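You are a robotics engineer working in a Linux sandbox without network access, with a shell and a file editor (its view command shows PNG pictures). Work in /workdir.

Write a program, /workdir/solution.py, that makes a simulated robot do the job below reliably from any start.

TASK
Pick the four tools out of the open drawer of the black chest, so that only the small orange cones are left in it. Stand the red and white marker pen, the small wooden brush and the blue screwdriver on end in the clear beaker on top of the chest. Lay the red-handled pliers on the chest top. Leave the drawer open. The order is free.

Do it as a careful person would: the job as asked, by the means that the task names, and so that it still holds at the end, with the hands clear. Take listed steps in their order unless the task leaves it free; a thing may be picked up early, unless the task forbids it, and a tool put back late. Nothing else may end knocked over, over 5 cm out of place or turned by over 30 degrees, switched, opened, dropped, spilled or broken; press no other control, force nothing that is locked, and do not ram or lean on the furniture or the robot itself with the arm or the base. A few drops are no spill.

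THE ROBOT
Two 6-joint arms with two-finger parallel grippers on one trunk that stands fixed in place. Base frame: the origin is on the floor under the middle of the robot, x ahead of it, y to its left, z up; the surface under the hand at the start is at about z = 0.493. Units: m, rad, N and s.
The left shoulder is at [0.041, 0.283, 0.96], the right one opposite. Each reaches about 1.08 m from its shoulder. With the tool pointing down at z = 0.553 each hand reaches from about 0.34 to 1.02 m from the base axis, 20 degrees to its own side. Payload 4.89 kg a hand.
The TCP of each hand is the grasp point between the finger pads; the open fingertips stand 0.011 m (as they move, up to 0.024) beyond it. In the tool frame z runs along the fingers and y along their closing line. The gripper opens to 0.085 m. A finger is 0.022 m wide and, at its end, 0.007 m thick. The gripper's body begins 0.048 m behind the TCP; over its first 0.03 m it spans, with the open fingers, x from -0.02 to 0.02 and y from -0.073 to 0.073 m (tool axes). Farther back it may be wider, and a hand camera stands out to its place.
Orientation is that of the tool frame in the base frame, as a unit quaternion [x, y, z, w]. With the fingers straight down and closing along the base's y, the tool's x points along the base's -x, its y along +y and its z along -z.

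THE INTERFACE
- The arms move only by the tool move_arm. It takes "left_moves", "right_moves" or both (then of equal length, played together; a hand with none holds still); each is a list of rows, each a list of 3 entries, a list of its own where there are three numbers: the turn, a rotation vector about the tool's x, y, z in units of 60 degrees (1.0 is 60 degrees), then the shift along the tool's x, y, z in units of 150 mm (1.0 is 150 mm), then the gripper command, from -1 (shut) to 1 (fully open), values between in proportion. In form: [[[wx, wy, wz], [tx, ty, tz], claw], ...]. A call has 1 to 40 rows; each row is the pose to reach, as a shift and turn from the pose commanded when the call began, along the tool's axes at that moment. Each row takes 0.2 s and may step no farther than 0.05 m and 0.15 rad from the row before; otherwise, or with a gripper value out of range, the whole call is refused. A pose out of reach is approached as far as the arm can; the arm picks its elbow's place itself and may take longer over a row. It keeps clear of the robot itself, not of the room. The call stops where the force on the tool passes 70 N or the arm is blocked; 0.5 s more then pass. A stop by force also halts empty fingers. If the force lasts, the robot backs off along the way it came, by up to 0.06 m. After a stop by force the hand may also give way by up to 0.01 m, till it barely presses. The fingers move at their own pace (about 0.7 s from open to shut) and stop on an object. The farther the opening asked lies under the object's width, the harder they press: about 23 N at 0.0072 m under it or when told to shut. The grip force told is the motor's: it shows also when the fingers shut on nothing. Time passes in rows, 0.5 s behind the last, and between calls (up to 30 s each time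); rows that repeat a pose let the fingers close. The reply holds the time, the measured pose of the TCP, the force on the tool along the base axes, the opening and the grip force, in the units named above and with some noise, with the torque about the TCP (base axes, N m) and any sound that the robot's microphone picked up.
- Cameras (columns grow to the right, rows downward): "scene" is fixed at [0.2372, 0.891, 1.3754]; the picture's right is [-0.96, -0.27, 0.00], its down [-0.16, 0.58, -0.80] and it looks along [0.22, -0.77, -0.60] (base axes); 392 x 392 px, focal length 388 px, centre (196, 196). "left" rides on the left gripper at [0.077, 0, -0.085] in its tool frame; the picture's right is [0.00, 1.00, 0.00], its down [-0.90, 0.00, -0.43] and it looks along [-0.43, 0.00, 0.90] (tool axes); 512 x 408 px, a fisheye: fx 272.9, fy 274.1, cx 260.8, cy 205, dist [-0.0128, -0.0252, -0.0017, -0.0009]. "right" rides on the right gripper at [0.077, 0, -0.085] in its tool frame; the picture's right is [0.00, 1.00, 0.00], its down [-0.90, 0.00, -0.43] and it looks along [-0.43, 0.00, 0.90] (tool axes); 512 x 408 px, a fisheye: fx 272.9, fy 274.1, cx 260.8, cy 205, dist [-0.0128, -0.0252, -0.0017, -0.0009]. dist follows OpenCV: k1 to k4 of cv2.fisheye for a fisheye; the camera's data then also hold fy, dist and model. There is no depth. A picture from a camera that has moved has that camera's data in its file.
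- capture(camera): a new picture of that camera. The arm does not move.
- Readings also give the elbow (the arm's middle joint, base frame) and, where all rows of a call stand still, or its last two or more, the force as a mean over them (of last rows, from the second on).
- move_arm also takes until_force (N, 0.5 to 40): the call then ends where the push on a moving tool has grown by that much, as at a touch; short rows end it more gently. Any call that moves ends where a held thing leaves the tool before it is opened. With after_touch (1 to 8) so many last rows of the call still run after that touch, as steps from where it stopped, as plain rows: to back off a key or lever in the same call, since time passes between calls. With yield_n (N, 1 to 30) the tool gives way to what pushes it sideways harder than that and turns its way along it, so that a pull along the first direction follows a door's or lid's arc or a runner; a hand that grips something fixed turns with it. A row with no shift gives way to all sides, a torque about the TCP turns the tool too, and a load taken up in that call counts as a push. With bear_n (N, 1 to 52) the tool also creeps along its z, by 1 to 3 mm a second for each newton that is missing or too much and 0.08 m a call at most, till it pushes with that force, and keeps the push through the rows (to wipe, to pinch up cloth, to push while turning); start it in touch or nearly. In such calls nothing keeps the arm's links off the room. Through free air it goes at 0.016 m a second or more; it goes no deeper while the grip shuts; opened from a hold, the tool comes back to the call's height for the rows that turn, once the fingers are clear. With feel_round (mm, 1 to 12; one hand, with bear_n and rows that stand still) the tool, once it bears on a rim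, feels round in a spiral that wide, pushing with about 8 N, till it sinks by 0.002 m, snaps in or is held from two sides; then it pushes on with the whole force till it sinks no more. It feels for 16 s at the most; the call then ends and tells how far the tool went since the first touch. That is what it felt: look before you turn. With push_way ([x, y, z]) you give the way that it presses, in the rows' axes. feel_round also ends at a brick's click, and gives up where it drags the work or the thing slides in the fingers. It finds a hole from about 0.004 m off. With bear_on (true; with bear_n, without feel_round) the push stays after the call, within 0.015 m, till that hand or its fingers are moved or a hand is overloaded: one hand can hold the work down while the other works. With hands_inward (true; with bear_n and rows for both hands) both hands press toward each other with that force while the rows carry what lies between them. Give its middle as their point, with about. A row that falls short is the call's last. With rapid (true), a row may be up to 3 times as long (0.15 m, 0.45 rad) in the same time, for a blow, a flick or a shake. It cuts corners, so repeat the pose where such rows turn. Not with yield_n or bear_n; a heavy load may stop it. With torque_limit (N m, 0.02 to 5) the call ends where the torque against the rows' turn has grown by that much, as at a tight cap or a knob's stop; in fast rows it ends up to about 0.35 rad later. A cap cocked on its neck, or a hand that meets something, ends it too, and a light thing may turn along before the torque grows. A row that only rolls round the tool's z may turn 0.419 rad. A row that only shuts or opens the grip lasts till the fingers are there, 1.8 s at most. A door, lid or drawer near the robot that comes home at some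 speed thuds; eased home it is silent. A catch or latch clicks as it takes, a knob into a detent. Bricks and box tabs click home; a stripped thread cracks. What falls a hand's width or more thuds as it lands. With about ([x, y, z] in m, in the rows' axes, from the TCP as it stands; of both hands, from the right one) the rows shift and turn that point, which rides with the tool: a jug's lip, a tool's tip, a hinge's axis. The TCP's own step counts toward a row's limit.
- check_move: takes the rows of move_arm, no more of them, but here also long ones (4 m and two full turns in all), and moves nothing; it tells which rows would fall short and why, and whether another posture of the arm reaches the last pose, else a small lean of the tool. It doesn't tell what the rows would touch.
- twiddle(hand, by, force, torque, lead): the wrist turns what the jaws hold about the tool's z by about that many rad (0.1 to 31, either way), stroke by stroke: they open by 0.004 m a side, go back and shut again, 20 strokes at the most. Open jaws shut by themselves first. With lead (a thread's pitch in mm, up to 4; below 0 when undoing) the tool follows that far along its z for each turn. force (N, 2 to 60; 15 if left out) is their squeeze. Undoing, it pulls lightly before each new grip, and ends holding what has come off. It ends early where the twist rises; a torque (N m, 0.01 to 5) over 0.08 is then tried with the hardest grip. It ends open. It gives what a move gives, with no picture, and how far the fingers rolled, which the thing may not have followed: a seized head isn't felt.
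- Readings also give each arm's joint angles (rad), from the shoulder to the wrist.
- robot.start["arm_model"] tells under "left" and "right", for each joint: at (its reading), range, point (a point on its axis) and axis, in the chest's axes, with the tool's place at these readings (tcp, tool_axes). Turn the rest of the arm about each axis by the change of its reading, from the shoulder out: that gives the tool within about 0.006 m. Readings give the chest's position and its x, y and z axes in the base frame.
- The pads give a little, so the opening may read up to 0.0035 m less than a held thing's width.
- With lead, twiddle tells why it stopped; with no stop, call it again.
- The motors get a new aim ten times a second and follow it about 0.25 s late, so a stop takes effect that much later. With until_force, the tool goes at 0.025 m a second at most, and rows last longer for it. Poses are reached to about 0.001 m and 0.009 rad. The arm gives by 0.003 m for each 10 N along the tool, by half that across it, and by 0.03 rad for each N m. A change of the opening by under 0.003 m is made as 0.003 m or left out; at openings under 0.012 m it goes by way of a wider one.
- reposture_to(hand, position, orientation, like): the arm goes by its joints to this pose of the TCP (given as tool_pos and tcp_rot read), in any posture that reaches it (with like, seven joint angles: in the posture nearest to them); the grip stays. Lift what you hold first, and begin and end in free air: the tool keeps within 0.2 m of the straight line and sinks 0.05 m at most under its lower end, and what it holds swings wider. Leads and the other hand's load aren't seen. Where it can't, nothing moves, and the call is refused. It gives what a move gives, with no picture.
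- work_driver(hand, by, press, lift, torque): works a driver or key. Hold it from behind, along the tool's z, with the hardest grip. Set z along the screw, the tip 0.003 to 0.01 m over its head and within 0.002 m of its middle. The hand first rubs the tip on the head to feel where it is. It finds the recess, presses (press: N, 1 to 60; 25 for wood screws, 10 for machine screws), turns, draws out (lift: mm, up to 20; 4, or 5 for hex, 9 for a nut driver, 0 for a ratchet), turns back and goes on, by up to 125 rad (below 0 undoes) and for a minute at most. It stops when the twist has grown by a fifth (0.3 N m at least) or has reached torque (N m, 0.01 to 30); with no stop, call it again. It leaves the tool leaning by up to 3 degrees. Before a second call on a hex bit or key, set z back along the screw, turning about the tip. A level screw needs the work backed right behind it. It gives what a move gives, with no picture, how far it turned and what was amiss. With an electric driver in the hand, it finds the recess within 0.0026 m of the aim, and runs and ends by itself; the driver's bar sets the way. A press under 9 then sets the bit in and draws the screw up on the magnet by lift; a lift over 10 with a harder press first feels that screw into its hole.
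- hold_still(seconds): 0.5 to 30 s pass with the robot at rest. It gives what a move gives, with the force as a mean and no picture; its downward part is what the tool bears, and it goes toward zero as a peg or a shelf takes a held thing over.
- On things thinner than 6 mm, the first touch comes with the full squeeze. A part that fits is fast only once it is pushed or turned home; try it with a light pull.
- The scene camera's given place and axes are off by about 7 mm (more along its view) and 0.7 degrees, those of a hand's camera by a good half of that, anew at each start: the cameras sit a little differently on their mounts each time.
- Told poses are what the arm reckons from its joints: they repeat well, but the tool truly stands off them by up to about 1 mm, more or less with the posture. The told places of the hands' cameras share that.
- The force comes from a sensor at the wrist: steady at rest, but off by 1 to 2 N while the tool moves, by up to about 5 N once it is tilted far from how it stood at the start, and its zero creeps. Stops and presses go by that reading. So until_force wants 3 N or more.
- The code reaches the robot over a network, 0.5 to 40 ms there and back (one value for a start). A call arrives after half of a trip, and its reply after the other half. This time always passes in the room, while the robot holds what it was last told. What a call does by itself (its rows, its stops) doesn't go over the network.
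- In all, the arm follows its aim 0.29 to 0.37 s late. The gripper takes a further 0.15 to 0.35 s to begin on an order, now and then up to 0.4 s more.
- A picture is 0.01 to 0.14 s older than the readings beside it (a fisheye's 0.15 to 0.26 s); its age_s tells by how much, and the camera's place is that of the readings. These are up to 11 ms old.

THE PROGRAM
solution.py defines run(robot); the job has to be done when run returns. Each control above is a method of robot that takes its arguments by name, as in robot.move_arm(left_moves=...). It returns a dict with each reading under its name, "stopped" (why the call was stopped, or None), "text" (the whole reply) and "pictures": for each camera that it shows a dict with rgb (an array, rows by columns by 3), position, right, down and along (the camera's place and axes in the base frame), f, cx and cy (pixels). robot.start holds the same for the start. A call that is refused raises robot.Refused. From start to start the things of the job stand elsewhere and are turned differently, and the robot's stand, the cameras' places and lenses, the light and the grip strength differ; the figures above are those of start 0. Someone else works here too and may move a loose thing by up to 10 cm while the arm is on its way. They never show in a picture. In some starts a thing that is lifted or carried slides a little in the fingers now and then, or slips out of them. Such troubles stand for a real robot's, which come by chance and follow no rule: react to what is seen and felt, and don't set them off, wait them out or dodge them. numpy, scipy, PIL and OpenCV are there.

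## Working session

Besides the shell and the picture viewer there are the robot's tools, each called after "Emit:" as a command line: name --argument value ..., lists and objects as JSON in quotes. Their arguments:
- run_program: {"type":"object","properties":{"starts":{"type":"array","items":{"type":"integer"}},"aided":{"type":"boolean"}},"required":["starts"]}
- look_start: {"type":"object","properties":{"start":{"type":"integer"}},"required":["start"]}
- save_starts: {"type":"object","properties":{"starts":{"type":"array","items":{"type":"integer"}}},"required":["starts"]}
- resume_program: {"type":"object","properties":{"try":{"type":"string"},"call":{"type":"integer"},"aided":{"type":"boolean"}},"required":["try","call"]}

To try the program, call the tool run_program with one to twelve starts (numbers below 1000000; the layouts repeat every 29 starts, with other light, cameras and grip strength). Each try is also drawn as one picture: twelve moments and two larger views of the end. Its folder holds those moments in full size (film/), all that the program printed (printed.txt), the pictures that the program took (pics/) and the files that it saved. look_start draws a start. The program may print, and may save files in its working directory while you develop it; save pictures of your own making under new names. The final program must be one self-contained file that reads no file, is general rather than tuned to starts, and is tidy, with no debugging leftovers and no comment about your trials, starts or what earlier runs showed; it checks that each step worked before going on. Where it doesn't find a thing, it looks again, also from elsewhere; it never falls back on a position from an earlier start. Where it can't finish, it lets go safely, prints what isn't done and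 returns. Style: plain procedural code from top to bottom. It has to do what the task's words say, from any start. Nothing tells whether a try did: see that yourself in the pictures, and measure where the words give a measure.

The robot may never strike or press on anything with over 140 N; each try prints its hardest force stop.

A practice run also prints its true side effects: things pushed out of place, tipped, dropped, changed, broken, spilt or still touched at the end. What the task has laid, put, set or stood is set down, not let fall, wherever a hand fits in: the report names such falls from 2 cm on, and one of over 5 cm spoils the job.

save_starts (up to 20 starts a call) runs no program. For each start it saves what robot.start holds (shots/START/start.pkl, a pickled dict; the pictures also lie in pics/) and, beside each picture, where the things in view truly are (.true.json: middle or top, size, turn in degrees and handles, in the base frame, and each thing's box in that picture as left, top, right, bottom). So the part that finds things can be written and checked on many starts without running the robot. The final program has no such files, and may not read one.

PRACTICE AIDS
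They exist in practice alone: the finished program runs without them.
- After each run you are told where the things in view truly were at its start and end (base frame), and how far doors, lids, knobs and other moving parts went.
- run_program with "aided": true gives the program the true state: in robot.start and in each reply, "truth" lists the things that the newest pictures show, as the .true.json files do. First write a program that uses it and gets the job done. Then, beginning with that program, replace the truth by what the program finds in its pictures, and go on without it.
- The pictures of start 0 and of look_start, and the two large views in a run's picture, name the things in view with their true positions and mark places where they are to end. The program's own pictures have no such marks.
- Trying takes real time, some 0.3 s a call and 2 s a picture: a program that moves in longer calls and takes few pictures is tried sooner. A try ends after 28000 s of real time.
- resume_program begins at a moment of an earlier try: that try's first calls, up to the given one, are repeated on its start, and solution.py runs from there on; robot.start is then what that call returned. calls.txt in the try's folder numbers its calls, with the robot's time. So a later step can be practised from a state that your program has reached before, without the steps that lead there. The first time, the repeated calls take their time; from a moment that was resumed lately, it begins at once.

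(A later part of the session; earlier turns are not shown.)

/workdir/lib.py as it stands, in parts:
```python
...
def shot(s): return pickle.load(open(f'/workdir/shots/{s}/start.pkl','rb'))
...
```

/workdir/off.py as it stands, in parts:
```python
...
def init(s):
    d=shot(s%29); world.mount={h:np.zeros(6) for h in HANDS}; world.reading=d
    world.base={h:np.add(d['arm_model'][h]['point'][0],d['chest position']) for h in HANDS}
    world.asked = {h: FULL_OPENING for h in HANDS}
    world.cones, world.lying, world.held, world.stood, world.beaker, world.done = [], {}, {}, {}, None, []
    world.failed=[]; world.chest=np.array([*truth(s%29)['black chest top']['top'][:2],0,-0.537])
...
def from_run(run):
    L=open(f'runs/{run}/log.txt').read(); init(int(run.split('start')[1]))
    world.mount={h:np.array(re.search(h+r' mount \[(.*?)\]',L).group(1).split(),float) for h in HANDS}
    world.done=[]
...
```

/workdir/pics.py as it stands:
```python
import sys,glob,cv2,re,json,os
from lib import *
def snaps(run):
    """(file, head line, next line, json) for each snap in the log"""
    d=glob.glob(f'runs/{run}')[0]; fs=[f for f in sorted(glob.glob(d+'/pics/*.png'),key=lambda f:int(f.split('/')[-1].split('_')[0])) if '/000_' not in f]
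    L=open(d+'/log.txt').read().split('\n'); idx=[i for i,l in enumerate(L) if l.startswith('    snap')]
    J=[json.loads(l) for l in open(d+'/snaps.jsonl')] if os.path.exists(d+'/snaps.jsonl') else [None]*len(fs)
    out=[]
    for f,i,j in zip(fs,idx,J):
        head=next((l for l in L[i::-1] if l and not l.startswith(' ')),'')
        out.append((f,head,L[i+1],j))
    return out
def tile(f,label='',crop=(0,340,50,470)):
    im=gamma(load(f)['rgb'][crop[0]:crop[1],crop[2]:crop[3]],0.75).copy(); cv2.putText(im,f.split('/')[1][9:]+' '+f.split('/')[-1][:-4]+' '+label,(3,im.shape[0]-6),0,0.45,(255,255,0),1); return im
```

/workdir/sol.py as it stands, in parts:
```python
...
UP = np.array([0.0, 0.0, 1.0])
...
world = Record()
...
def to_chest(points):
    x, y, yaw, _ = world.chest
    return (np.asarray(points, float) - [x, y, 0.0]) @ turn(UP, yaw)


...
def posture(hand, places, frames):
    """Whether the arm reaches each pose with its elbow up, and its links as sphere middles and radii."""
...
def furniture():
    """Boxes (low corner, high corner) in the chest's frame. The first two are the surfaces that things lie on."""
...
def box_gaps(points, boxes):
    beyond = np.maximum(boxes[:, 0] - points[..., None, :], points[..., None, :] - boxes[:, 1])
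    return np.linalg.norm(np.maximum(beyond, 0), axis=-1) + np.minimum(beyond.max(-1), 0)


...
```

```bash
cd /workdir && cat > t12.py <<'E'
from off import *
rows=[]
for d in sorted(glob.glob('runs/01[012]*')):
    run=d[5:]
    if run.endswith('77'): continue
    from_run(run); S=snaps(run); last=None
    for s in S:
        if s[1][:4] in('push','pick') and s[1]!=last:
            last=s[1]; j=s[3]; world.chest=np.array(j['chest']); fr=np.array(j['frame']); pl=np.array(j['place'])-0.03*UP+0.06*fr[:,2]
            if pl[2]>0.56: continue
            ok,links,r=posture(j['hand'],pl[None],fr[None]); g=box_gaps(to_chest(links[0]),furniture())
            rows.append((g.min(1),g.argmin(1),run[-2:]+s[1][:4]))
G=np.array([r[0] for r in rows]); print(len(G))
for k in range(12): print(k,[f'{G[i,k]:.3f}:{rows[i][1][k]}:{rows[i][2]}' for i in np.argsort(G[:,k])[:4]])
E
python3 t12.py; grep -h "blocked" runs/0*/log.txt | grep -v TROUBLE | sed 's/.*blocked//' | sort | uniq -c; python3 -c "
import cv2,numpy as np
a=cv2.imread('/workdir/runs/012_start77/film/08_666s.png'); print(a.shape); cv2.imwrite('/workdir/v/a.png',a)"
```

```text
191
0 ['0.058:9:31pick', '0.060:9:78pick', '0.062:9:38pick', '0.063:9:83pick']
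1 ['0.077:5:44pick', '0.078:5:44pick', '0.079:5:44pick', '0.079:5:44pick']
2 ['0.068:5:44pick', '0.068:5:44pick', '0.069:5:44pick', '0.069:2:38pick']
3 ['0.068:5:44pick', '0.068:5:44pick', '0.069:5:44pick', '0.069:2:38pick']
4 ['0.069:2:38pick', '0.070:5:40pick', '0.070:2:52pick', '0.070:5:72pick']
5 ['0.070:2:52pick', '0.072:2:76pick', '0.073:2:38pick', '0.073:2:75pick']
6 ['0.072:2:76pick', '0.073:2:75pick', '0.073:2:52pick', '0.080:9:75pick']
7 ['0.072:2:76pick', '0.073:2:75pick', '0.073:2:52pick', '0.080:9:75pick']
8 ['0.103:9:75pick', '0.103:2:72pick', '0.104:2:31pick', '0.113:2:78pick']
9 ['0.115:2:74pick', '0.116:2:74push', '0.120:2:38pick', '0.120:2:68pick']
10 ['0.113:2:74push', '0.115:2:74pick', '0.121:2:68pick', '0.132:2:38pick']
11 ['0.125:2:74push', '0.132:2:74pick', '0.136:2:68pick', '0.152:10:41pick']
     14  (forearm on something outside); the commanded pose is now the measured one
      1 ; the commanded pose is now the measured one
(400, 640, 3)
```

View /workdir/v/a.png

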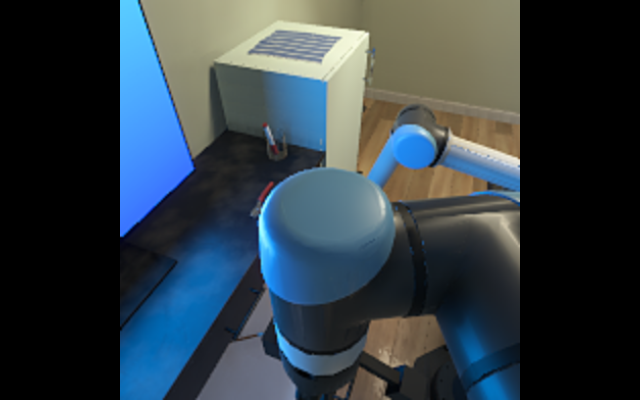

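```bash
cd /workdir && grep -B2 "blocked" runs/0*/log.txt | grep -v start77 | grep -v TROUBLE | cut -c1-170 | head; cat > t12.py <<'E'
from off import *
d=shot(19); M=d['arm_model']['right']; 
print({k:np.round(v,4).tolist() for k,v in M.items() if k in('point','axis','at')})
init(19); pl=np.array(d['right_tool_pos']); fr=Rotation.from_quat(d['right_tcp_rot']).as_matrix()
ok,links,r=posture('right',pl[None],fr[None]); print((links[0][[0,2,6,15,18]]-d['chest position']).round(4), d['right_elbow'])
E
python3 t12.py
```

```text
runs/011_start40/log.txt-    snap left 0.0 
runs/011_start40/log.txt-    left 29 {'until_force': 4} t 426 [0.8196 0.251  0.5173] [-1.1 -1.4  0.7] 0.0 None
runs/011_start40/log.txt:    left 14 {'until_force': 12} t 430 [0.7532 0.242  0.5219] [-0.9 -1.4  0.4] 0.0 stopped in row 14 (left hand): the arm was blocked; the command
--
runs/012_start65/log.txt-    snap left 0.0 
runs/012_start65/log.txt-    left 30 {'until_force': 4} t 139 [0.7716 0.2467 0.5205] [ 0.4 -0.7 -0.5] 0.0 None
runs/012_start65/log.txt:    left 14 {'until_force': 12} t 144 [0.7201 0.2305 0.5359] [ 0.  -1.1 -1.1] 0.0 stopped in row 14 (left hand): the arm was blocked (forearm on 
--
runs/012_start74/log.txt-    snap left 0.0 
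runs/012_start74/log.txt-    left 29 {'until_force': 4} t 142 [ 0.8279 -0.1492  0.519 ] [-1.1 -1.7  1. ] 0.0 None
{'at': [0.097, -0.0724, 0.0, 1.5928, 1.52, 1.5708, 0.0972], 'point': [[0.06, -0.42, 0.0], [0.0466, -0.2827, 0.0], [0.0466, -0.2827, 0.0], [0.0287, -0.416, 0.4239], [0.4184, -0.3781, 0.4437], [0.4061, -0.2517, 0.4437], [0.5056, -0.242, 0.3436]], 'axis': [[0.0, 0.0, 1.0], [-0.0969, 0.9953, 0.0], [0.0, 0.0, 0.0], [-0.0969, 0.9953, 0.0], [0.0969, -0.9953, 0.0], [-0.9953, -0.0969, 0.0004], [-0.0004, 0.0, -1.0]]}
[[ 0.5057 -0.2422  0.4436]
 [ 0.4062 -0.2518  0.4436]
 [ 0.4191 -0.3852  0.4436]
 [ 0.0294 -0.423   0.4239]
 [ 0.0165 -0.2896  0.4239]] [0.0291, -0.4161, 1.3841]
```

```bash
cd /workdir && wc -l parts/*.py && cat parts/1_head.py parts/1z_log.py parts/2_arm.py
```

```text
  142 parts/1_head.py
   21 parts/1z_log.py
  333 parts/2_arm.py
   85 parts/3_see.py
  253 parts/3b_things.py
  175 parts/4_look.py
  267 parts/5_plan.py
  211 parts/6_act.py
   59 parts/9_run.py
   33 parts/x_collect.py
   54 parts/x_drag.py
   65 parts/x_drop.py
 1698 total
"""Clear four tools out of an open drawer: three stand in a beaker, the pliers lie on the chest top.

The program finds the chest, calibrates the hand cameras on the cones, and then works on one tool at a
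time: look, plan against a model of the hand and the furniture, act, and check by grip and by sight.
"""
import functools
import itertools
from types import SimpleNamespace as Record

import cv2
import numpy as np
from scipy import fft
from scipy.ndimage import map_coordinates
from scipy.optimize import least_squares, minimize
from scipy.spatial.transform import Rotation

UP = np.array([0.0, 0.0, 1.0])
HANDS = ("right", "left")
CELL = 0.001
GLARE = 0.004  # by so much the white drawer looks wider than it is from the start pose

# The furniture, in m. Its frame has the origin under the middle of the chest top and x into the chest.
FLOOR, TOP = 0.493, 0.820
WALL_TOP, PANEL_TOP, OPENING_TOP = 0.602, 0.634, 0.638
CHEST_FRONT, DRAWER_SIDE, DRAWER_DEPTH, DRAWER_WALL = -0.215, 0.593, 0.352, 0.016
ROOM_BOXES = [
    ((-0.217, -0.650, 0.636), (0.220, 0.650, 0.800)),    # upper drawer
    ((-0.228, -0.650, 0.795), (0.220, 0.650, 0.805)),    # edge of the chest top
    ((-0.259, -0.095, 0.700), (-0.210, 0.095, 0.735)),   # upper drawer's handle
    ((-0.245, -1.200, 0.000), (0.260, -0.662, 1.115)),   # cabinet
    ((0.030, -0.268, 0.940), (0.130, 0.720, 1.560)),     # monitor
    ((-0.035, -0.025, 0.800), (0.200, 0.460, 0.832)),    # monitor's foot
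    ((0.230, -2.000, 0.000), (0.400, 2.000, 2.500)),     # wall behind
    ((-2.000, 0.700, 0.000), (0.400, 0.900, 2.500)),     # wall to the left
]
BEAKER_RADIUS, BEAKER_BORE, BEAKER_RIM, BEAKER_BOTTOM, STOOD_TOP = 0.0345, 0.032, 0.914, 0.824, 0.963

# The things seen from above, as strips (u0, v0, width0, u1, v1, width1, colour), in mm, with u along the
# thing. Colours are relative to the white drawer floor.
RED, STEEL, WHITE = (0.88, 0.34, 0.34), (0.75, 0.88, 0.98), (1.22, 1.18, 1.10)
BLUE, WOOD, BLACK, ORANGE = (0.22, 0.52, 0.92), (0.68, 0.54, 0.44), (0.28, 0.25, 0.23), (1.05, 0.42, 0.28)
PLIERS_HALF = [(-85, 20.5, 12, -45, 20, 13, RED), (-45, 20, 13, -10, 17.5, 13, RED),
               (-10, 17.5, 13, 17, 14, 14, RED), (17, 13, 9, 33, 7, 9, STEEL)]
SHAPES = {
    "cone": [(-14, 0, 28, 14, 0, 28, ORANGE), (-6, 0, 12, 6, 0, 12, (1.0, 0.58, 0.46))],
    "pliers": PLIERS_HALF + [(a, -b, c, d, -e, f, g) for a, b, c, d, e, f, g in PLIERS_HALF]
    + [(33, 0, 24, 66, 0, 24, STEEL), (66, 0, 24, 86, 0, 9, STEEL)],
    "marker": [(-69, 0, 16, -61, 0, 16, RED), (-61, 0, 16, 17, 0, 16, WHITE), (17, 0, 18.5, 68, 0, 18.5, RED)],
    "screwdriver": [(-69, 0, 12, -45, 0, 12.5, BLUE), (-45, 0, 12.5, -4, 0, 8.5, BLUE), (-4, 0, 8.5, 18, 0, 12, BLUE),
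                    (18, 0, 12, 32, 0, 12, (0.25, 0.42, 0.68)), (32, 0, 12, 53, 0, 11, (0.38, 0.58, 0.92)),
                    (53, 0, 7, 60, 0, 5, (1.2, 1.1, 1.0)), (60, 0, 2, 69, 0, 2, (0.8, 0.75, 0.7))],
    "brush": [(-65, 0, 3.5, -20, 0, 8, WOOD), (-20, 0, 8, 24, 0, 7, WOOD), (24, 0, 10, 44, 0, 12, (0.65, 0.8, 0.9)),
              (44, 0, 12, 65, 0, 14, BLACK)],
}
COLOURED_MIDDLE = {"pliers": -34, "marker": 42, "screwdriver": -8}
DARK_TOP, WHITE_LEVEL = 0.2, 150  # the top's colour, and the pixel value of white in pictures of the top
# The stretch of each rod (u in mm) that shows through the beaker's wall, and its tint: log(R / G), log(G / B).
TINTS = {"marker": (20, 66, (0.95, 0.05)), "screwdriver": (-66, 20, (-0.7, -0.7)), "brush": (-45, 22, (0.38, 0.45))}
COLOUR_AXES = np.float32([[0.33, 1.4, 0.0], [0.33, -1.4, 1.2], [0.33, 0.0, -1.2]])
THICKNESS = {"cone": 0.005, "pliers": 0.017, "marker": 0.018, "screwdriver": 0.012, "brush": 0.008}
CONE_HEIGHT, PLIERS_PIVOT = 0.039, 0.049
LEAST_SCORE = {"cone": 0.8, "pliers": 0.7, "marker": 0.72, "screwdriver": 0.75, "brush": 0.76}
# Where to take each tool (u in m): anywhere that carries it, and near the end that stays up in the beaker.
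CARRY_SPOTS = {"pliers": (0.005, -0.015), "marker": (0.0, -0.025, -0.05, 0.04, 0.055),
               "screwdriver": (0.02, -0.03, 0.04, -0.048), "brush": (0.005, -0.018, 0.034, -0.04)}
STAND_SPOTS = {"marker": (-0.054,), "screwdriver": (-0.050,), "brush": (0.054,)}
DRAW_SPOTS = {"marker": (0.0, -0.03), "screwdriver": (0.02, -0.045), "brush": (0.034, -0.015)}
TOOLS = ("pliers", "marker", "screwdriver", "brush")

# The arms and hands.
UPPER_ARM, FOREARM, WRIST_OFFSET, WRIST_LINK, HAND_LENGTH = 0.425, 0.392, 0.134, 0.100, 0.242
FULL_OPENING, FINGER_HALF_WIDTH = 0.085, 0.011
FINGER_GAP, RELEASE = 0.0006, 0.010
CAMERA_PLACE = np.array([0.077, 0.0, -0.085])
CAMERA_AXES = np.array([[0.0, -0.903, -0.430], [1.0, 0.0, 0.0], [0.0, -0.430, 0.903]])

world = Record()


class Trouble(Exception):
    """A step did not work out; the caller looks again and tries anew."""


# ---------------------------------------------------------------- geometry

def unit(v):
    return v / np.maximum(np.linalg.norm(v, axis=-1, keepdims=True), 1e-12)


def heading(yaw):
    return np.stack([np.cos(yaw), np.sin(yaw), np.zeros_like(yaw)], -1)


def angle_between(one, other):
    return np.abs((one - other + np.pi) % (2 * np.pi) - np.pi)


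def turn(axis, angle):
    return Rotation.from_rotvec(np.asarray(axis, float) * angle).as_matrix()


def orient(yaw, pitch=0.0):
    """Hand with its camera side toward yaw, the fingers swung from straight down toward that side by pitch."""
    side = heading(np.asarray(yaw, float))
    x, z = side * np.cos(pitch) + UP * np.sin(pitch), side * np.sin(pitch) - UP * np.cos(pitch)
    return np.stack([x, np.cross(z, x), z], -1)


def from_chest(points, chest=None):
    x, y, yaw, _ = world.chest if chest is None else chest
    return np.asarray(points, float) @ turn(UP, yaw).T + [x, y, 0.0]


def to_chest(points):
    x, y, yaw, _ = world.chest
    return (np.asarray(points, float) - [x, y, 0.0]) @ turn(UP, yaw)


def drawer_span():
    """The inner faces of the drawer's front and back wall, along the chest's x."""
    front = world.chest[3] + DRAWER_WALL
    return front, front + DRAWER_DEPTH


def extent(surface):
    """The low and high corner of the drawer's floor or of the chest top, in the chest's frame."""
    front, back = drawer_span()
    return np.array([(front, -DRAWER_SIDE), (back, DRAWER_SIDE)] if surface == FLOOR else [(-0.22, -0.64), (0.2, 0.64)])


def project(picture, points):
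    """Pixels of base-frame points; those outside the lens's field land far off the picture."""
    local = (np.asarray(points, float) - picture.position) @ picture.axes
    radius = np.maximum(np.hypot(local[..., 0], local[..., 1]), 1e-9)
    angle = np.arctan2(radius, local[..., 2])
    k1, k2, k3, k4 = picture.dist
    square = angle * angle
    bent = angle * (1 + square * (k1 + square * (k2 + square * (k3 + square * k4))))
    scale = np.where(angle < 1.02, bent, 100.0) / radius
    return local[..., :2] * scale[..., None] * picture.focal + picture.centre


def log(*words):
    with open("log.txt", "a") as file:
        print(*words, file=file)


def truth_note(hand, reply):
    import json
    grip = world.held.get(hand)
    place, frame = pose_of(hand)
    with open("snaps.jsonl", "a") as file:
        print(json.dumps(dict(hand=hand, opening=opening_of(hand), place=place.tolist(), frame=frame.tolist(), truth=reply.get("truth"),
              chest=world.chest.tolist(), beaker=None if world.beaker is None else world.beaker.tolist(), stood=world.stood, time=reply.get("time"),
              grip=grip and [grip.name, grip.spot, grip.facing, round(np.degrees(grip.pitch))]), default=str), file=file)
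    for t in reply.get("truth") or []:
        if grip and grip.name in t["name"]:
            d = (np.array(t["centre"]) - place) @ frame - grip.middle
            across = np.cross([0, 1, 0], grip.along)
            return f"inhand along {d @ grip.along * 1000:.0f} y {d[1] * 1000:.0f} across {d @ across * 1000:.0f} tilt {t['tilt']}"
    return ""


# ---------------------------------------------------------------- the arm's shape and its clearance

def finger_reach(opening):
    """How far the fingertips stand beyond the TCP; they swing on links."""
    return np.sqrt(0.0575 ** 2 - (opening / 2 - 0.0057) ** 2) - 0.033


@functools.lru_cache(maxsize=256)
def hand_spheres(opening):
    """The hand as spheres (x, y, z, radius) in the tool frame, and how many of the first are finger pads."""
    half, tip = opening / 2, finger_reach(opening)
    pads, rest = [], []
    for side in (-1, 1):
        pads += [(x, side * (half + 0.0035), tip - 0.0035, 0.0036) for x in (-0.008, -0.003, 0.003, 0.008)]
        pads += [(x, side * (half + 0.006), tip - back, 0.0064)
                 for x in (-0.005, 0.005) for back in (0.010, 0.020, 0.031)]
        joint = np.array([half + 0.022, tip - 0.046])
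        crank = np.array([0.059, -0.062 - 0.27 * opening])
        for y, z in np.linspace(joint, crank, 5):
            rest += [(x, side * y, z, 0.009) for x in (-0.006, 0.006)]
        for y, z in np.linspace([half + 0.008, tip - 0.044], [0.013, -0.070], 3):
            rest += [(x, side * y, z, 0.008) for x in (-0.012, 0.012)]
    rest += [(0.0, y, -0.068, 0.021) for y in (-0.02, 0.0, 0.02)]
    rest += [(0.027 * np.cos(a), 0.027 * np.sin(a), -0.100, 0.012) for a in np.arange(8) * np.pi / 4]
    rest += [(0.0, 0.0, -back, 0.040) for back in np.arange(0.125, 0.20, 0.018)]
    rest += [(0.0, 0.0, -back, 0.044) for back in (0.215, 0.24, 0.262)]
    rest += [(-0.044, y, -back, 0.014) for y in (-0.008, 0.008) for back in (0.086, 0.110)]
    rest += [(0.050, 0.0, -0.110, 0.013), (0.080, 0.0, -0.095, 0.024)]
    return np.array(pads + rest), len(pads)


def wrist_frame(hand, places, pointing):
    """For TCP places and finger directions: the wrist's middle, the arm plane's normal, the wrist link's way."""
    wrist = places - HAND_LENGTH * pointing
    out = wrist - world.base[hand]
    offset = WRIST_OFFSET if hand == "right" else -WRIST_OFFSET
    swing = np.arctan2(out[:, 1], out[:, 0]) - np.arcsin(offset / np.maximum(np.hypot(out[:, 0], out[:, 1]), 0.14))
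    normal = np.stack([-np.sin(swing), np.cos(swing), 0 * swing], 1)
    return wrist, normal, unit(np.cross(pointing, normal)), offset


def twist_of(hand, places, frames):
    """The angle of the last joint."""
    _, _, link, _ = wrist_frame(hand, places, frames[:, :, 2])
    return np.arctan2((link * frames[:, :, 1]).sum(1), -(link * frames[:, :, 0]).sum(1))


def frames_of(hand, places, pointing, twist):
    _, _, link, _ = wrist_frame(hand, places, pointing)
    x = -link * np.cos(twist)[:, None] - np.cross(pointing, link) * np.sin(twist)[:, None]
    return np.stack([x, np.cross(pointing, x), pointing], 2)


def posture(hand, places, frames):
    """Whether the arm reaches each pose with its elbow up, and its links as sphere middles and radii."""
    pointing, base = frames[:, :, 2], world.base[hand]
    wrist, normal, link, offset = wrist_frame(hand, places, pointing)
    ahead = np.cross(normal, UP)
    knee = wrist - WRIST_LINK * link
    forearm_end = knee - offset * normal
    out, rise = ((forearm_end - base) * ahead).sum(1), forearm_end[:, 2] - base[2]
    cosine = (out ** 2 + rise ** 2 - UPPER_ARM ** 2 - FOREARM ** 2) / (2 * UPPER_ARM * FOREARM)
    bend = np.arccos(np.clip(cosine, -1, 1))
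    lift = np.arctan2(out, rise) - np.arctan2(FOREARM * np.sin(bend), UPPER_ARM + FOREARM * np.cos(bend))
    nod = lift + bend + np.arctan2(link[:, 2], (link * ahead).sum(1))
    elbow = base + UPPER_ARM * (np.sin(lift)[:, None] * ahead + np.cos(lift)[:, None] * UP)
    reached = ((bend > 0.25) & (bend < 2.7) & (lift < 1.85) & (nod > -1.0) & (nod < 4.2) & (out > 0.15)
               & (np.abs((normal * pointing).sum(1)) < 0.92) & (np.abs(twist_of(hand, places, frames)) < 2.95))
    links = [(wrist, knee, 3, 0.045), (knee, forearm_end, 4, 0.050), (forearm_end, elbow, 9, 0.046),
             (elbow, elbow + offset * normal, 3, 0.065)]
    middles = np.concatenate([np.linspace(a, b, n, axis=1) for a, b, n, _ in links], 1)
    return reached, middles, np.concatenate([np.full(n, r) for _, _, n, r in links])


@functools.lru_cache(maxsize=None)
def outline(name):
    """A thing as a chain of discs (u, v, radius) in m."""
    discs = []
    for u0, v0, w0, u1, v1, w1, _ in SHAPES[name]:
        inset = min((w0 + w1) / 8, (u1 - u0) / 2)
        discs += list(np.linspace((u0 + inset, v0, w0 / 2), (u1 - inset, v1, w1 / 2), 2 + int((u1 - u0) / 12)))
    return np.array(discs) / 1000


def splay(u, v, spread):
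    """How far a point of the pliers' handles moves outward when they stand open by this slope."""
    return np.sign(v) * spread * np.maximum(PLIERS_PIVOT - u, 0)


def lay_out(thing, points):
    """Base-frame places of points (u, v) of a lying thing, at its middle height."""
    u, v = np.asarray(points, float)[..., :1], np.asarray(points, float)[..., 1:2]
    return thing.place + u * heading(thing.yaw) + (v + splay(u, v, thing.spread)) * heading(thing.yaw + np.pi / 2)


def posts(without=()):
    """The loose things as upright cylinders (x, y, radius, top)."""
    rows = [(9.0, 9.0, 0.0, 0.0)]
    for cone in world.cones:
        rows += [(*cone.place[:2], 0.021, FLOOR + 0.005), (*cone.place[:2], 0.012, FLOOR + CONE_HEIGHT)]
    for name, thing in world.lying.items():
        if name not in without:
            discs = outline(name)
            top = thing.place[2] + THICKNESS[name] / 2
            rows += [(x, y, r, top) for (x, y, _), r in zip(lay_out(thing, discs), discs[:, 2])]
    if world.beaker is not None and "beaker" not in without:
        rows.append((*world.beaker[:2], 0.048, STOOD_TOP))
    return np.array(rows)


def furniture():
    """Boxes (low corner, high corner) in the chest's frame. The first two are the surfaces that things lie on."""
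    front, back = drawer_span()
    side, wall = DRAWER_SIDE, DRAWER_WALL
    return np.array([
        ((front, -side, 0.0), (back, side, FLOOR)),
        ((-0.226, -0.65, 0.80), (0.22, 0.65, TOP)),
        ((front - wall - 0.019, -0.65, 0.0), (front - wall, 0.65, PANEL_TOP)),
        ((front - wall, -side, 0.0), (front, side, WALL_TOP)),
        ((back, -side, 0.0), (0.22, side, OPENING_TOP)),
        ((front - wall, -side - wall, 0.0), (back, -side, WALL_TOP)),
        ((front - wall, side, 0.0), (back, side + wall, WALL_TOP)),
    ] + ROOM_BOXES)


def box_gaps(points, boxes):
    beyond = np.maximum(boxes[:, 0] - points[..., None, :], points[..., None, :] - boxes[:, 1])
    return np.linalg.norm(np.maximum(beyond, 0), axis=-1) + np.minimum(beyond.max(-1), 0)


def post_gaps(points, columns):
    aside = np.hypot(points[..., 0, None] - columns[:, 0], points[..., 1, None] - columns[:, 1]) - columns[:, 2]
    above = points[..., 2, None] - columns[:, 3]
    return np.hypot(np.maximum(aside, 0), np.maximum(above, 0)) + np.minimum(np.maximum(aside, above), 0)


def parking(hand):
    """The pose, high up and aside, in which a hand waits while the other works."""
    base = world.base[hand]
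    return np.array([base[0] + 0.40, base[1] * 1.15, base[2] + 0.2]), orient(np.pi)


def clearance(hand, places, frames, opening, without=(), load=None, touching=False):
    """The least gap between the arm (with its load's spheres) and all else, for each pose; -1 if out of reach.

    With touching, the finger pads and the load may meet the surface under them."""
    places, frames = np.reshape(places, (-1, 3)), np.reshape(frames, (-1, 3, 3))
    spheres, low = hand_spheres(opening)
    if load is not None:
        spheres, low = np.vstack([load, spheres]), low + len(load)
    boxes, columns = furniture().astype(np.float32), posts(without).astype(np.float32)
    other = HANDS[hand == "right"]
    other_place, other_frame = parking(other)
    _, other_links, _ = posture(other, other_place[None], other_frame[None])
    other_arm = np.vstack([other_links[0], other_place - np.outer([0.0, 0.08, 0.16], other_frame[:, 2])])
    reached, links, link_radii = posture(hand, places, frames)
    result = np.full(len(places), -1.0)
    radii = np.concatenate([spheres[:, 3], link_radii])
    for chunk in np.array_split(np.flatnonzero(reached), 1 + reached.sum() // 200):
        parts = places[chunk, None] + spheres[:, :3] @ frames[chunk].transpose(0, 2, 1)
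        points = np.concatenate([parts, links[chunk]], 1)
        gaps = box_gaps(to_chest(points).astype(np.float32), boxes)
        if touching:
            gaps[:, :low, :2] = 1.0
        gaps = np.minimum(gaps.min(2), post_gaps(points.astype(np.float32), columns).min(2))
        outer = np.concatenate([parts[:, -1:], places[chunk, None], links[chunk]], 1)
        to_other = np.linalg.norm(outer[:, :, None] - other_arm, axis=-1).min((1, 2)) - 0.16
        to_self = np.linalg.norm(outer[:, :2, None] - links[chunk, None, 6:16], axis=-1).min((1, 2)) - 0.09
        result[chunk] = np.minimum((gaps - radii).min(1), np.minimum(to_other, to_self))
    return result


# ---------------------------------------------------------------- moving

def pose_of(hand):
    return np.array(world.reading[hand + "_tool_pos"]), Rotation.from_quat(world.reading[hand + "_tcp_rot"]).as_matrix()


def opening_of(hand):
    return world.reading[hand + "_gripper_width"]


def bulk_of(hand):
    """The hand's present opening, and the spheres of what it holds or None."""
    held = world.held.get(hand)
    return round(max(opening_of(hand), world.asked[hand]), 3), held.spheres if held else None


def follow(hand, places, frames, **options):
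    """Send the poses as rows. Returns why the robot stopped early, or None."""
    claw = float(np.clip(2 * world.asked[hand] / FULL_OPENING - 1, -1, 1))
    first = 0
    while first < len(places):
        here, frame = pose_of(hand)
        rows = []
        for place, goal in zip(places[first:first + 40], frames[first:first + 40]):
            swing = Rotation.from_matrix(frame.T @ goal).as_rotvec()
            if rows and np.linalg.norm(swing) > 2.8:
                break
            rows.append([(swing / (np.pi / 3)).tolist(), ((place - here) @ frame / 0.15).tolist(), claw])
        first += len(rows)
        world.reading = world.robot.move_arm(**{hand + "_moves": rows}, **options)
        log('   ', hand, len(rows), options, 't', round(world.reading['time']), np.round(pose_of(hand)[0], 4), np.round(world.reading[hand + '_ft_force'], 1), round(opening_of(hand), 4), str(world.reading['stopped'])[:200 if 'changed by as much' not in str(world.reading['stopped']) else 18])
        if world.reading["stopped"]:
            if hand in world.held and "left the tool" in world.reading["stopped"]:
                world.held[hand].slipped = True
            return world.reading["stopped"]
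        if np.linalg.norm(pose_of(hand)[0] - places[first - 1]) > 0.008:
            return "fell short"
    return None


def stretch(hand, start, end, step, turn_step):
    """Poses along a straight line, with the last joint turning evenly; start and end are (place, pointing, twist)."""
    angle = np.arccos(np.clip(start[1] @ end[1], -1, 1)) + abs(end[2] - start[2])
    count = int(np.ceil(max(np.linalg.norm(end[0] - start[0]) / step, angle / turn_step, 1e-6)))
    share = np.arange(1, count + 1) / count
    places = start[0] + np.outer(share, end[0] - start[0])
    pointing = unit(start[1] + np.outer(share, end[1] - start[1]))
    return places, frames_of(hand, places, pointing, start[2] + share * (end[2] - start[2]))


def route(hand, stations, step, turn_step):
    legs = [stretch(hand, a, b, step, turn_step) for a, b in zip(stations, stations[1:])]
    return np.vstack([leg[0] for leg in legs]), np.vstack([leg[1] for leg in legs])


def station(hand, place, frame):
    return np.asarray(place, float), frame[:, 2], twist_of(hand, np.reshape(place, (1, 3)), frame[None])[0]


def slide(hand, place, frame=None, step=0.01, **options):
    """A short straight move in rows of the given length."""
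    here, own = pose_of(hand)
    swing = Rotation.from_matrix(own.T @ (own if frame is None else frame)).as_rotvec()
    count = int(np.ceil(max(np.linalg.norm(place - here) / step, np.linalg.norm(swing) / min(8 * step, 0.1), 1e-6)))
    share = np.arange(1, count + 1) / count
    frames = own @ Rotation.from_rotvec(np.outer(share, swing)).as_matrix()
    return follow(hand, here + np.outer(share, place - here), frames, **options)


def set_opening(hand, opening):
    world.asked[hand] = opening
    place, frame = pose_of(hand)
    return follow(hand, [place] * 4, [frame] * 4)


def ways_between(start, end):
    """Lists of stations from start to end: straight, or by way of higher places and the lane over the drawer."""
    def raised(stop, height, in_lane, upright):
        local = to_chest(stop[0])
        place = from_chest([drawer_span()[0] + 0.14 if in_lane else local[0], local[1], max(height, local[2])])
        return place, -UP if upright else stop[1], stop[2]

    yield [start, end]
    for height in (0.56, 0.60, 0.68, 0.76, 0.88, 1.0, 1.08, 1.2):
        for lanes in itertools.product((False, True), repeat=2):
            for upright in (False, True):
                yield [start, raised(start, height, lanes[0], upright), raised(end, height, lanes[1], upright), end]
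            leave, arrive = raised(start, height, lanes[0], False), raised(end, height, lanes[1], False)
            yield [start, leave, (leave[0], end[1], end[2]), arrive, end]
            yield [start, leave, (arrive[0], start[1], start[2]), arrive, end]
            corner = from_chest([to_chest(arrive[0])[0], to_chest(leave[0])[1], arrive[0][2]])
            yield [start, leave, (corner, end[1], end[2]), arrive, end]


def carrying_risk(points):
    """A cost for a load's way over the cones, beside the furniture, or low near the beaker."""
    local = to_chest(points)
    risky = (local[:, 0] < drawer_span()[0] + 0.03) | (np.abs(local[:, 1]) > DRAWER_SIDE)
    for cone in world.cones:
        risky |= np.linalg.norm(points[:, :2] - cone.place[:2], axis=1) < 0.06 + 0.15 * (points[:, 2] - FLOOR)
    risky |= (np.linalg.norm(points[:, :2] - world.beaker[:2], axis=1) < 0.15) & (points[:, 2] < STOOD_TOP)
    return 0.1 * risky.sum()


def plan_travel(hand, place, frame):
    """The shortest way that keeps well clear, or None."""
    opening, load = bulk_of(hand)
    here, own = pose_of(hand)
    start, end = station(hand, here, own), station(hand, place, frame)
    ends = clearance(hand, [here, place], [own, frame], opening, load=load)
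    if ends[1] < 0:
        return None
    ways = []
    for stations in ways_between(start, end):
        places, frames = route(hand, stations, 0.025, 0.15)
        cost = 0.025 * len(places)
        if load is not None:
            cost += np.mean([carrying_risk(places + frames @ point) for point in load[[0, -1], :3]])
        ways.append((cost, stations, places, frames))
    ways.sort(key=lambda way: way[0])
    for margin in (0.025, 0.010):
        for _, stations, places, frames in ways:
            needed = np.minimum.reduce([np.full(len(places), margin),
                                        ends[0] - 0.002 + 0.1 * np.linalg.norm(places - here, axis=1),
                                        ends[1] - 0.002 + 0.1 * np.linalg.norm(places - place, axis=1)])
            if (clearance(hand, places[::4], frames[::4], opening, load=load) >= needed[::4]).all() \
                    and (clearance(hand, places, frames, opening, load=load) >= needed).all():
                return stations
    return None


def travel(hand, place, frame, opening=None):
    """Go to a pose through free air; the fingers narrow before the way or widen after it."""
    if opening is not None and opening < world.asked[hand] - 0.002:
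        set_opening(hand, opening)
    stations = plan_travel(hand, place, frame)
    if stations is None:
        raise Trouble(f"no free way for the {hand} hand")
    stopped = follow(hand, *route(hand, stations, *((0.02, 0.07) if hand in world.held else (0.03, 0.09))))
    if stopped:
        raise Trouble(f"the {hand} hand stopped on its way: {stopped}")
    if opening is not None and opening > world.asked[hand] + 0.002:
        set_opening(hand, opening)


def park(hand):
    if np.linalg.norm(pose_of(hand)[0] - parking(hand)[0]) > 0.02:
        travel(hand, *parking(hand))


def park_both():
    for hand in sorted(HANDS, key=lambda hand: hand != world.active):
        park(hand)


def bring(hand, place, frame, opening=None):
    park(HANDS[hand == "right"])
    world.active = hand
    travel(hand, place, frame, opening)
```

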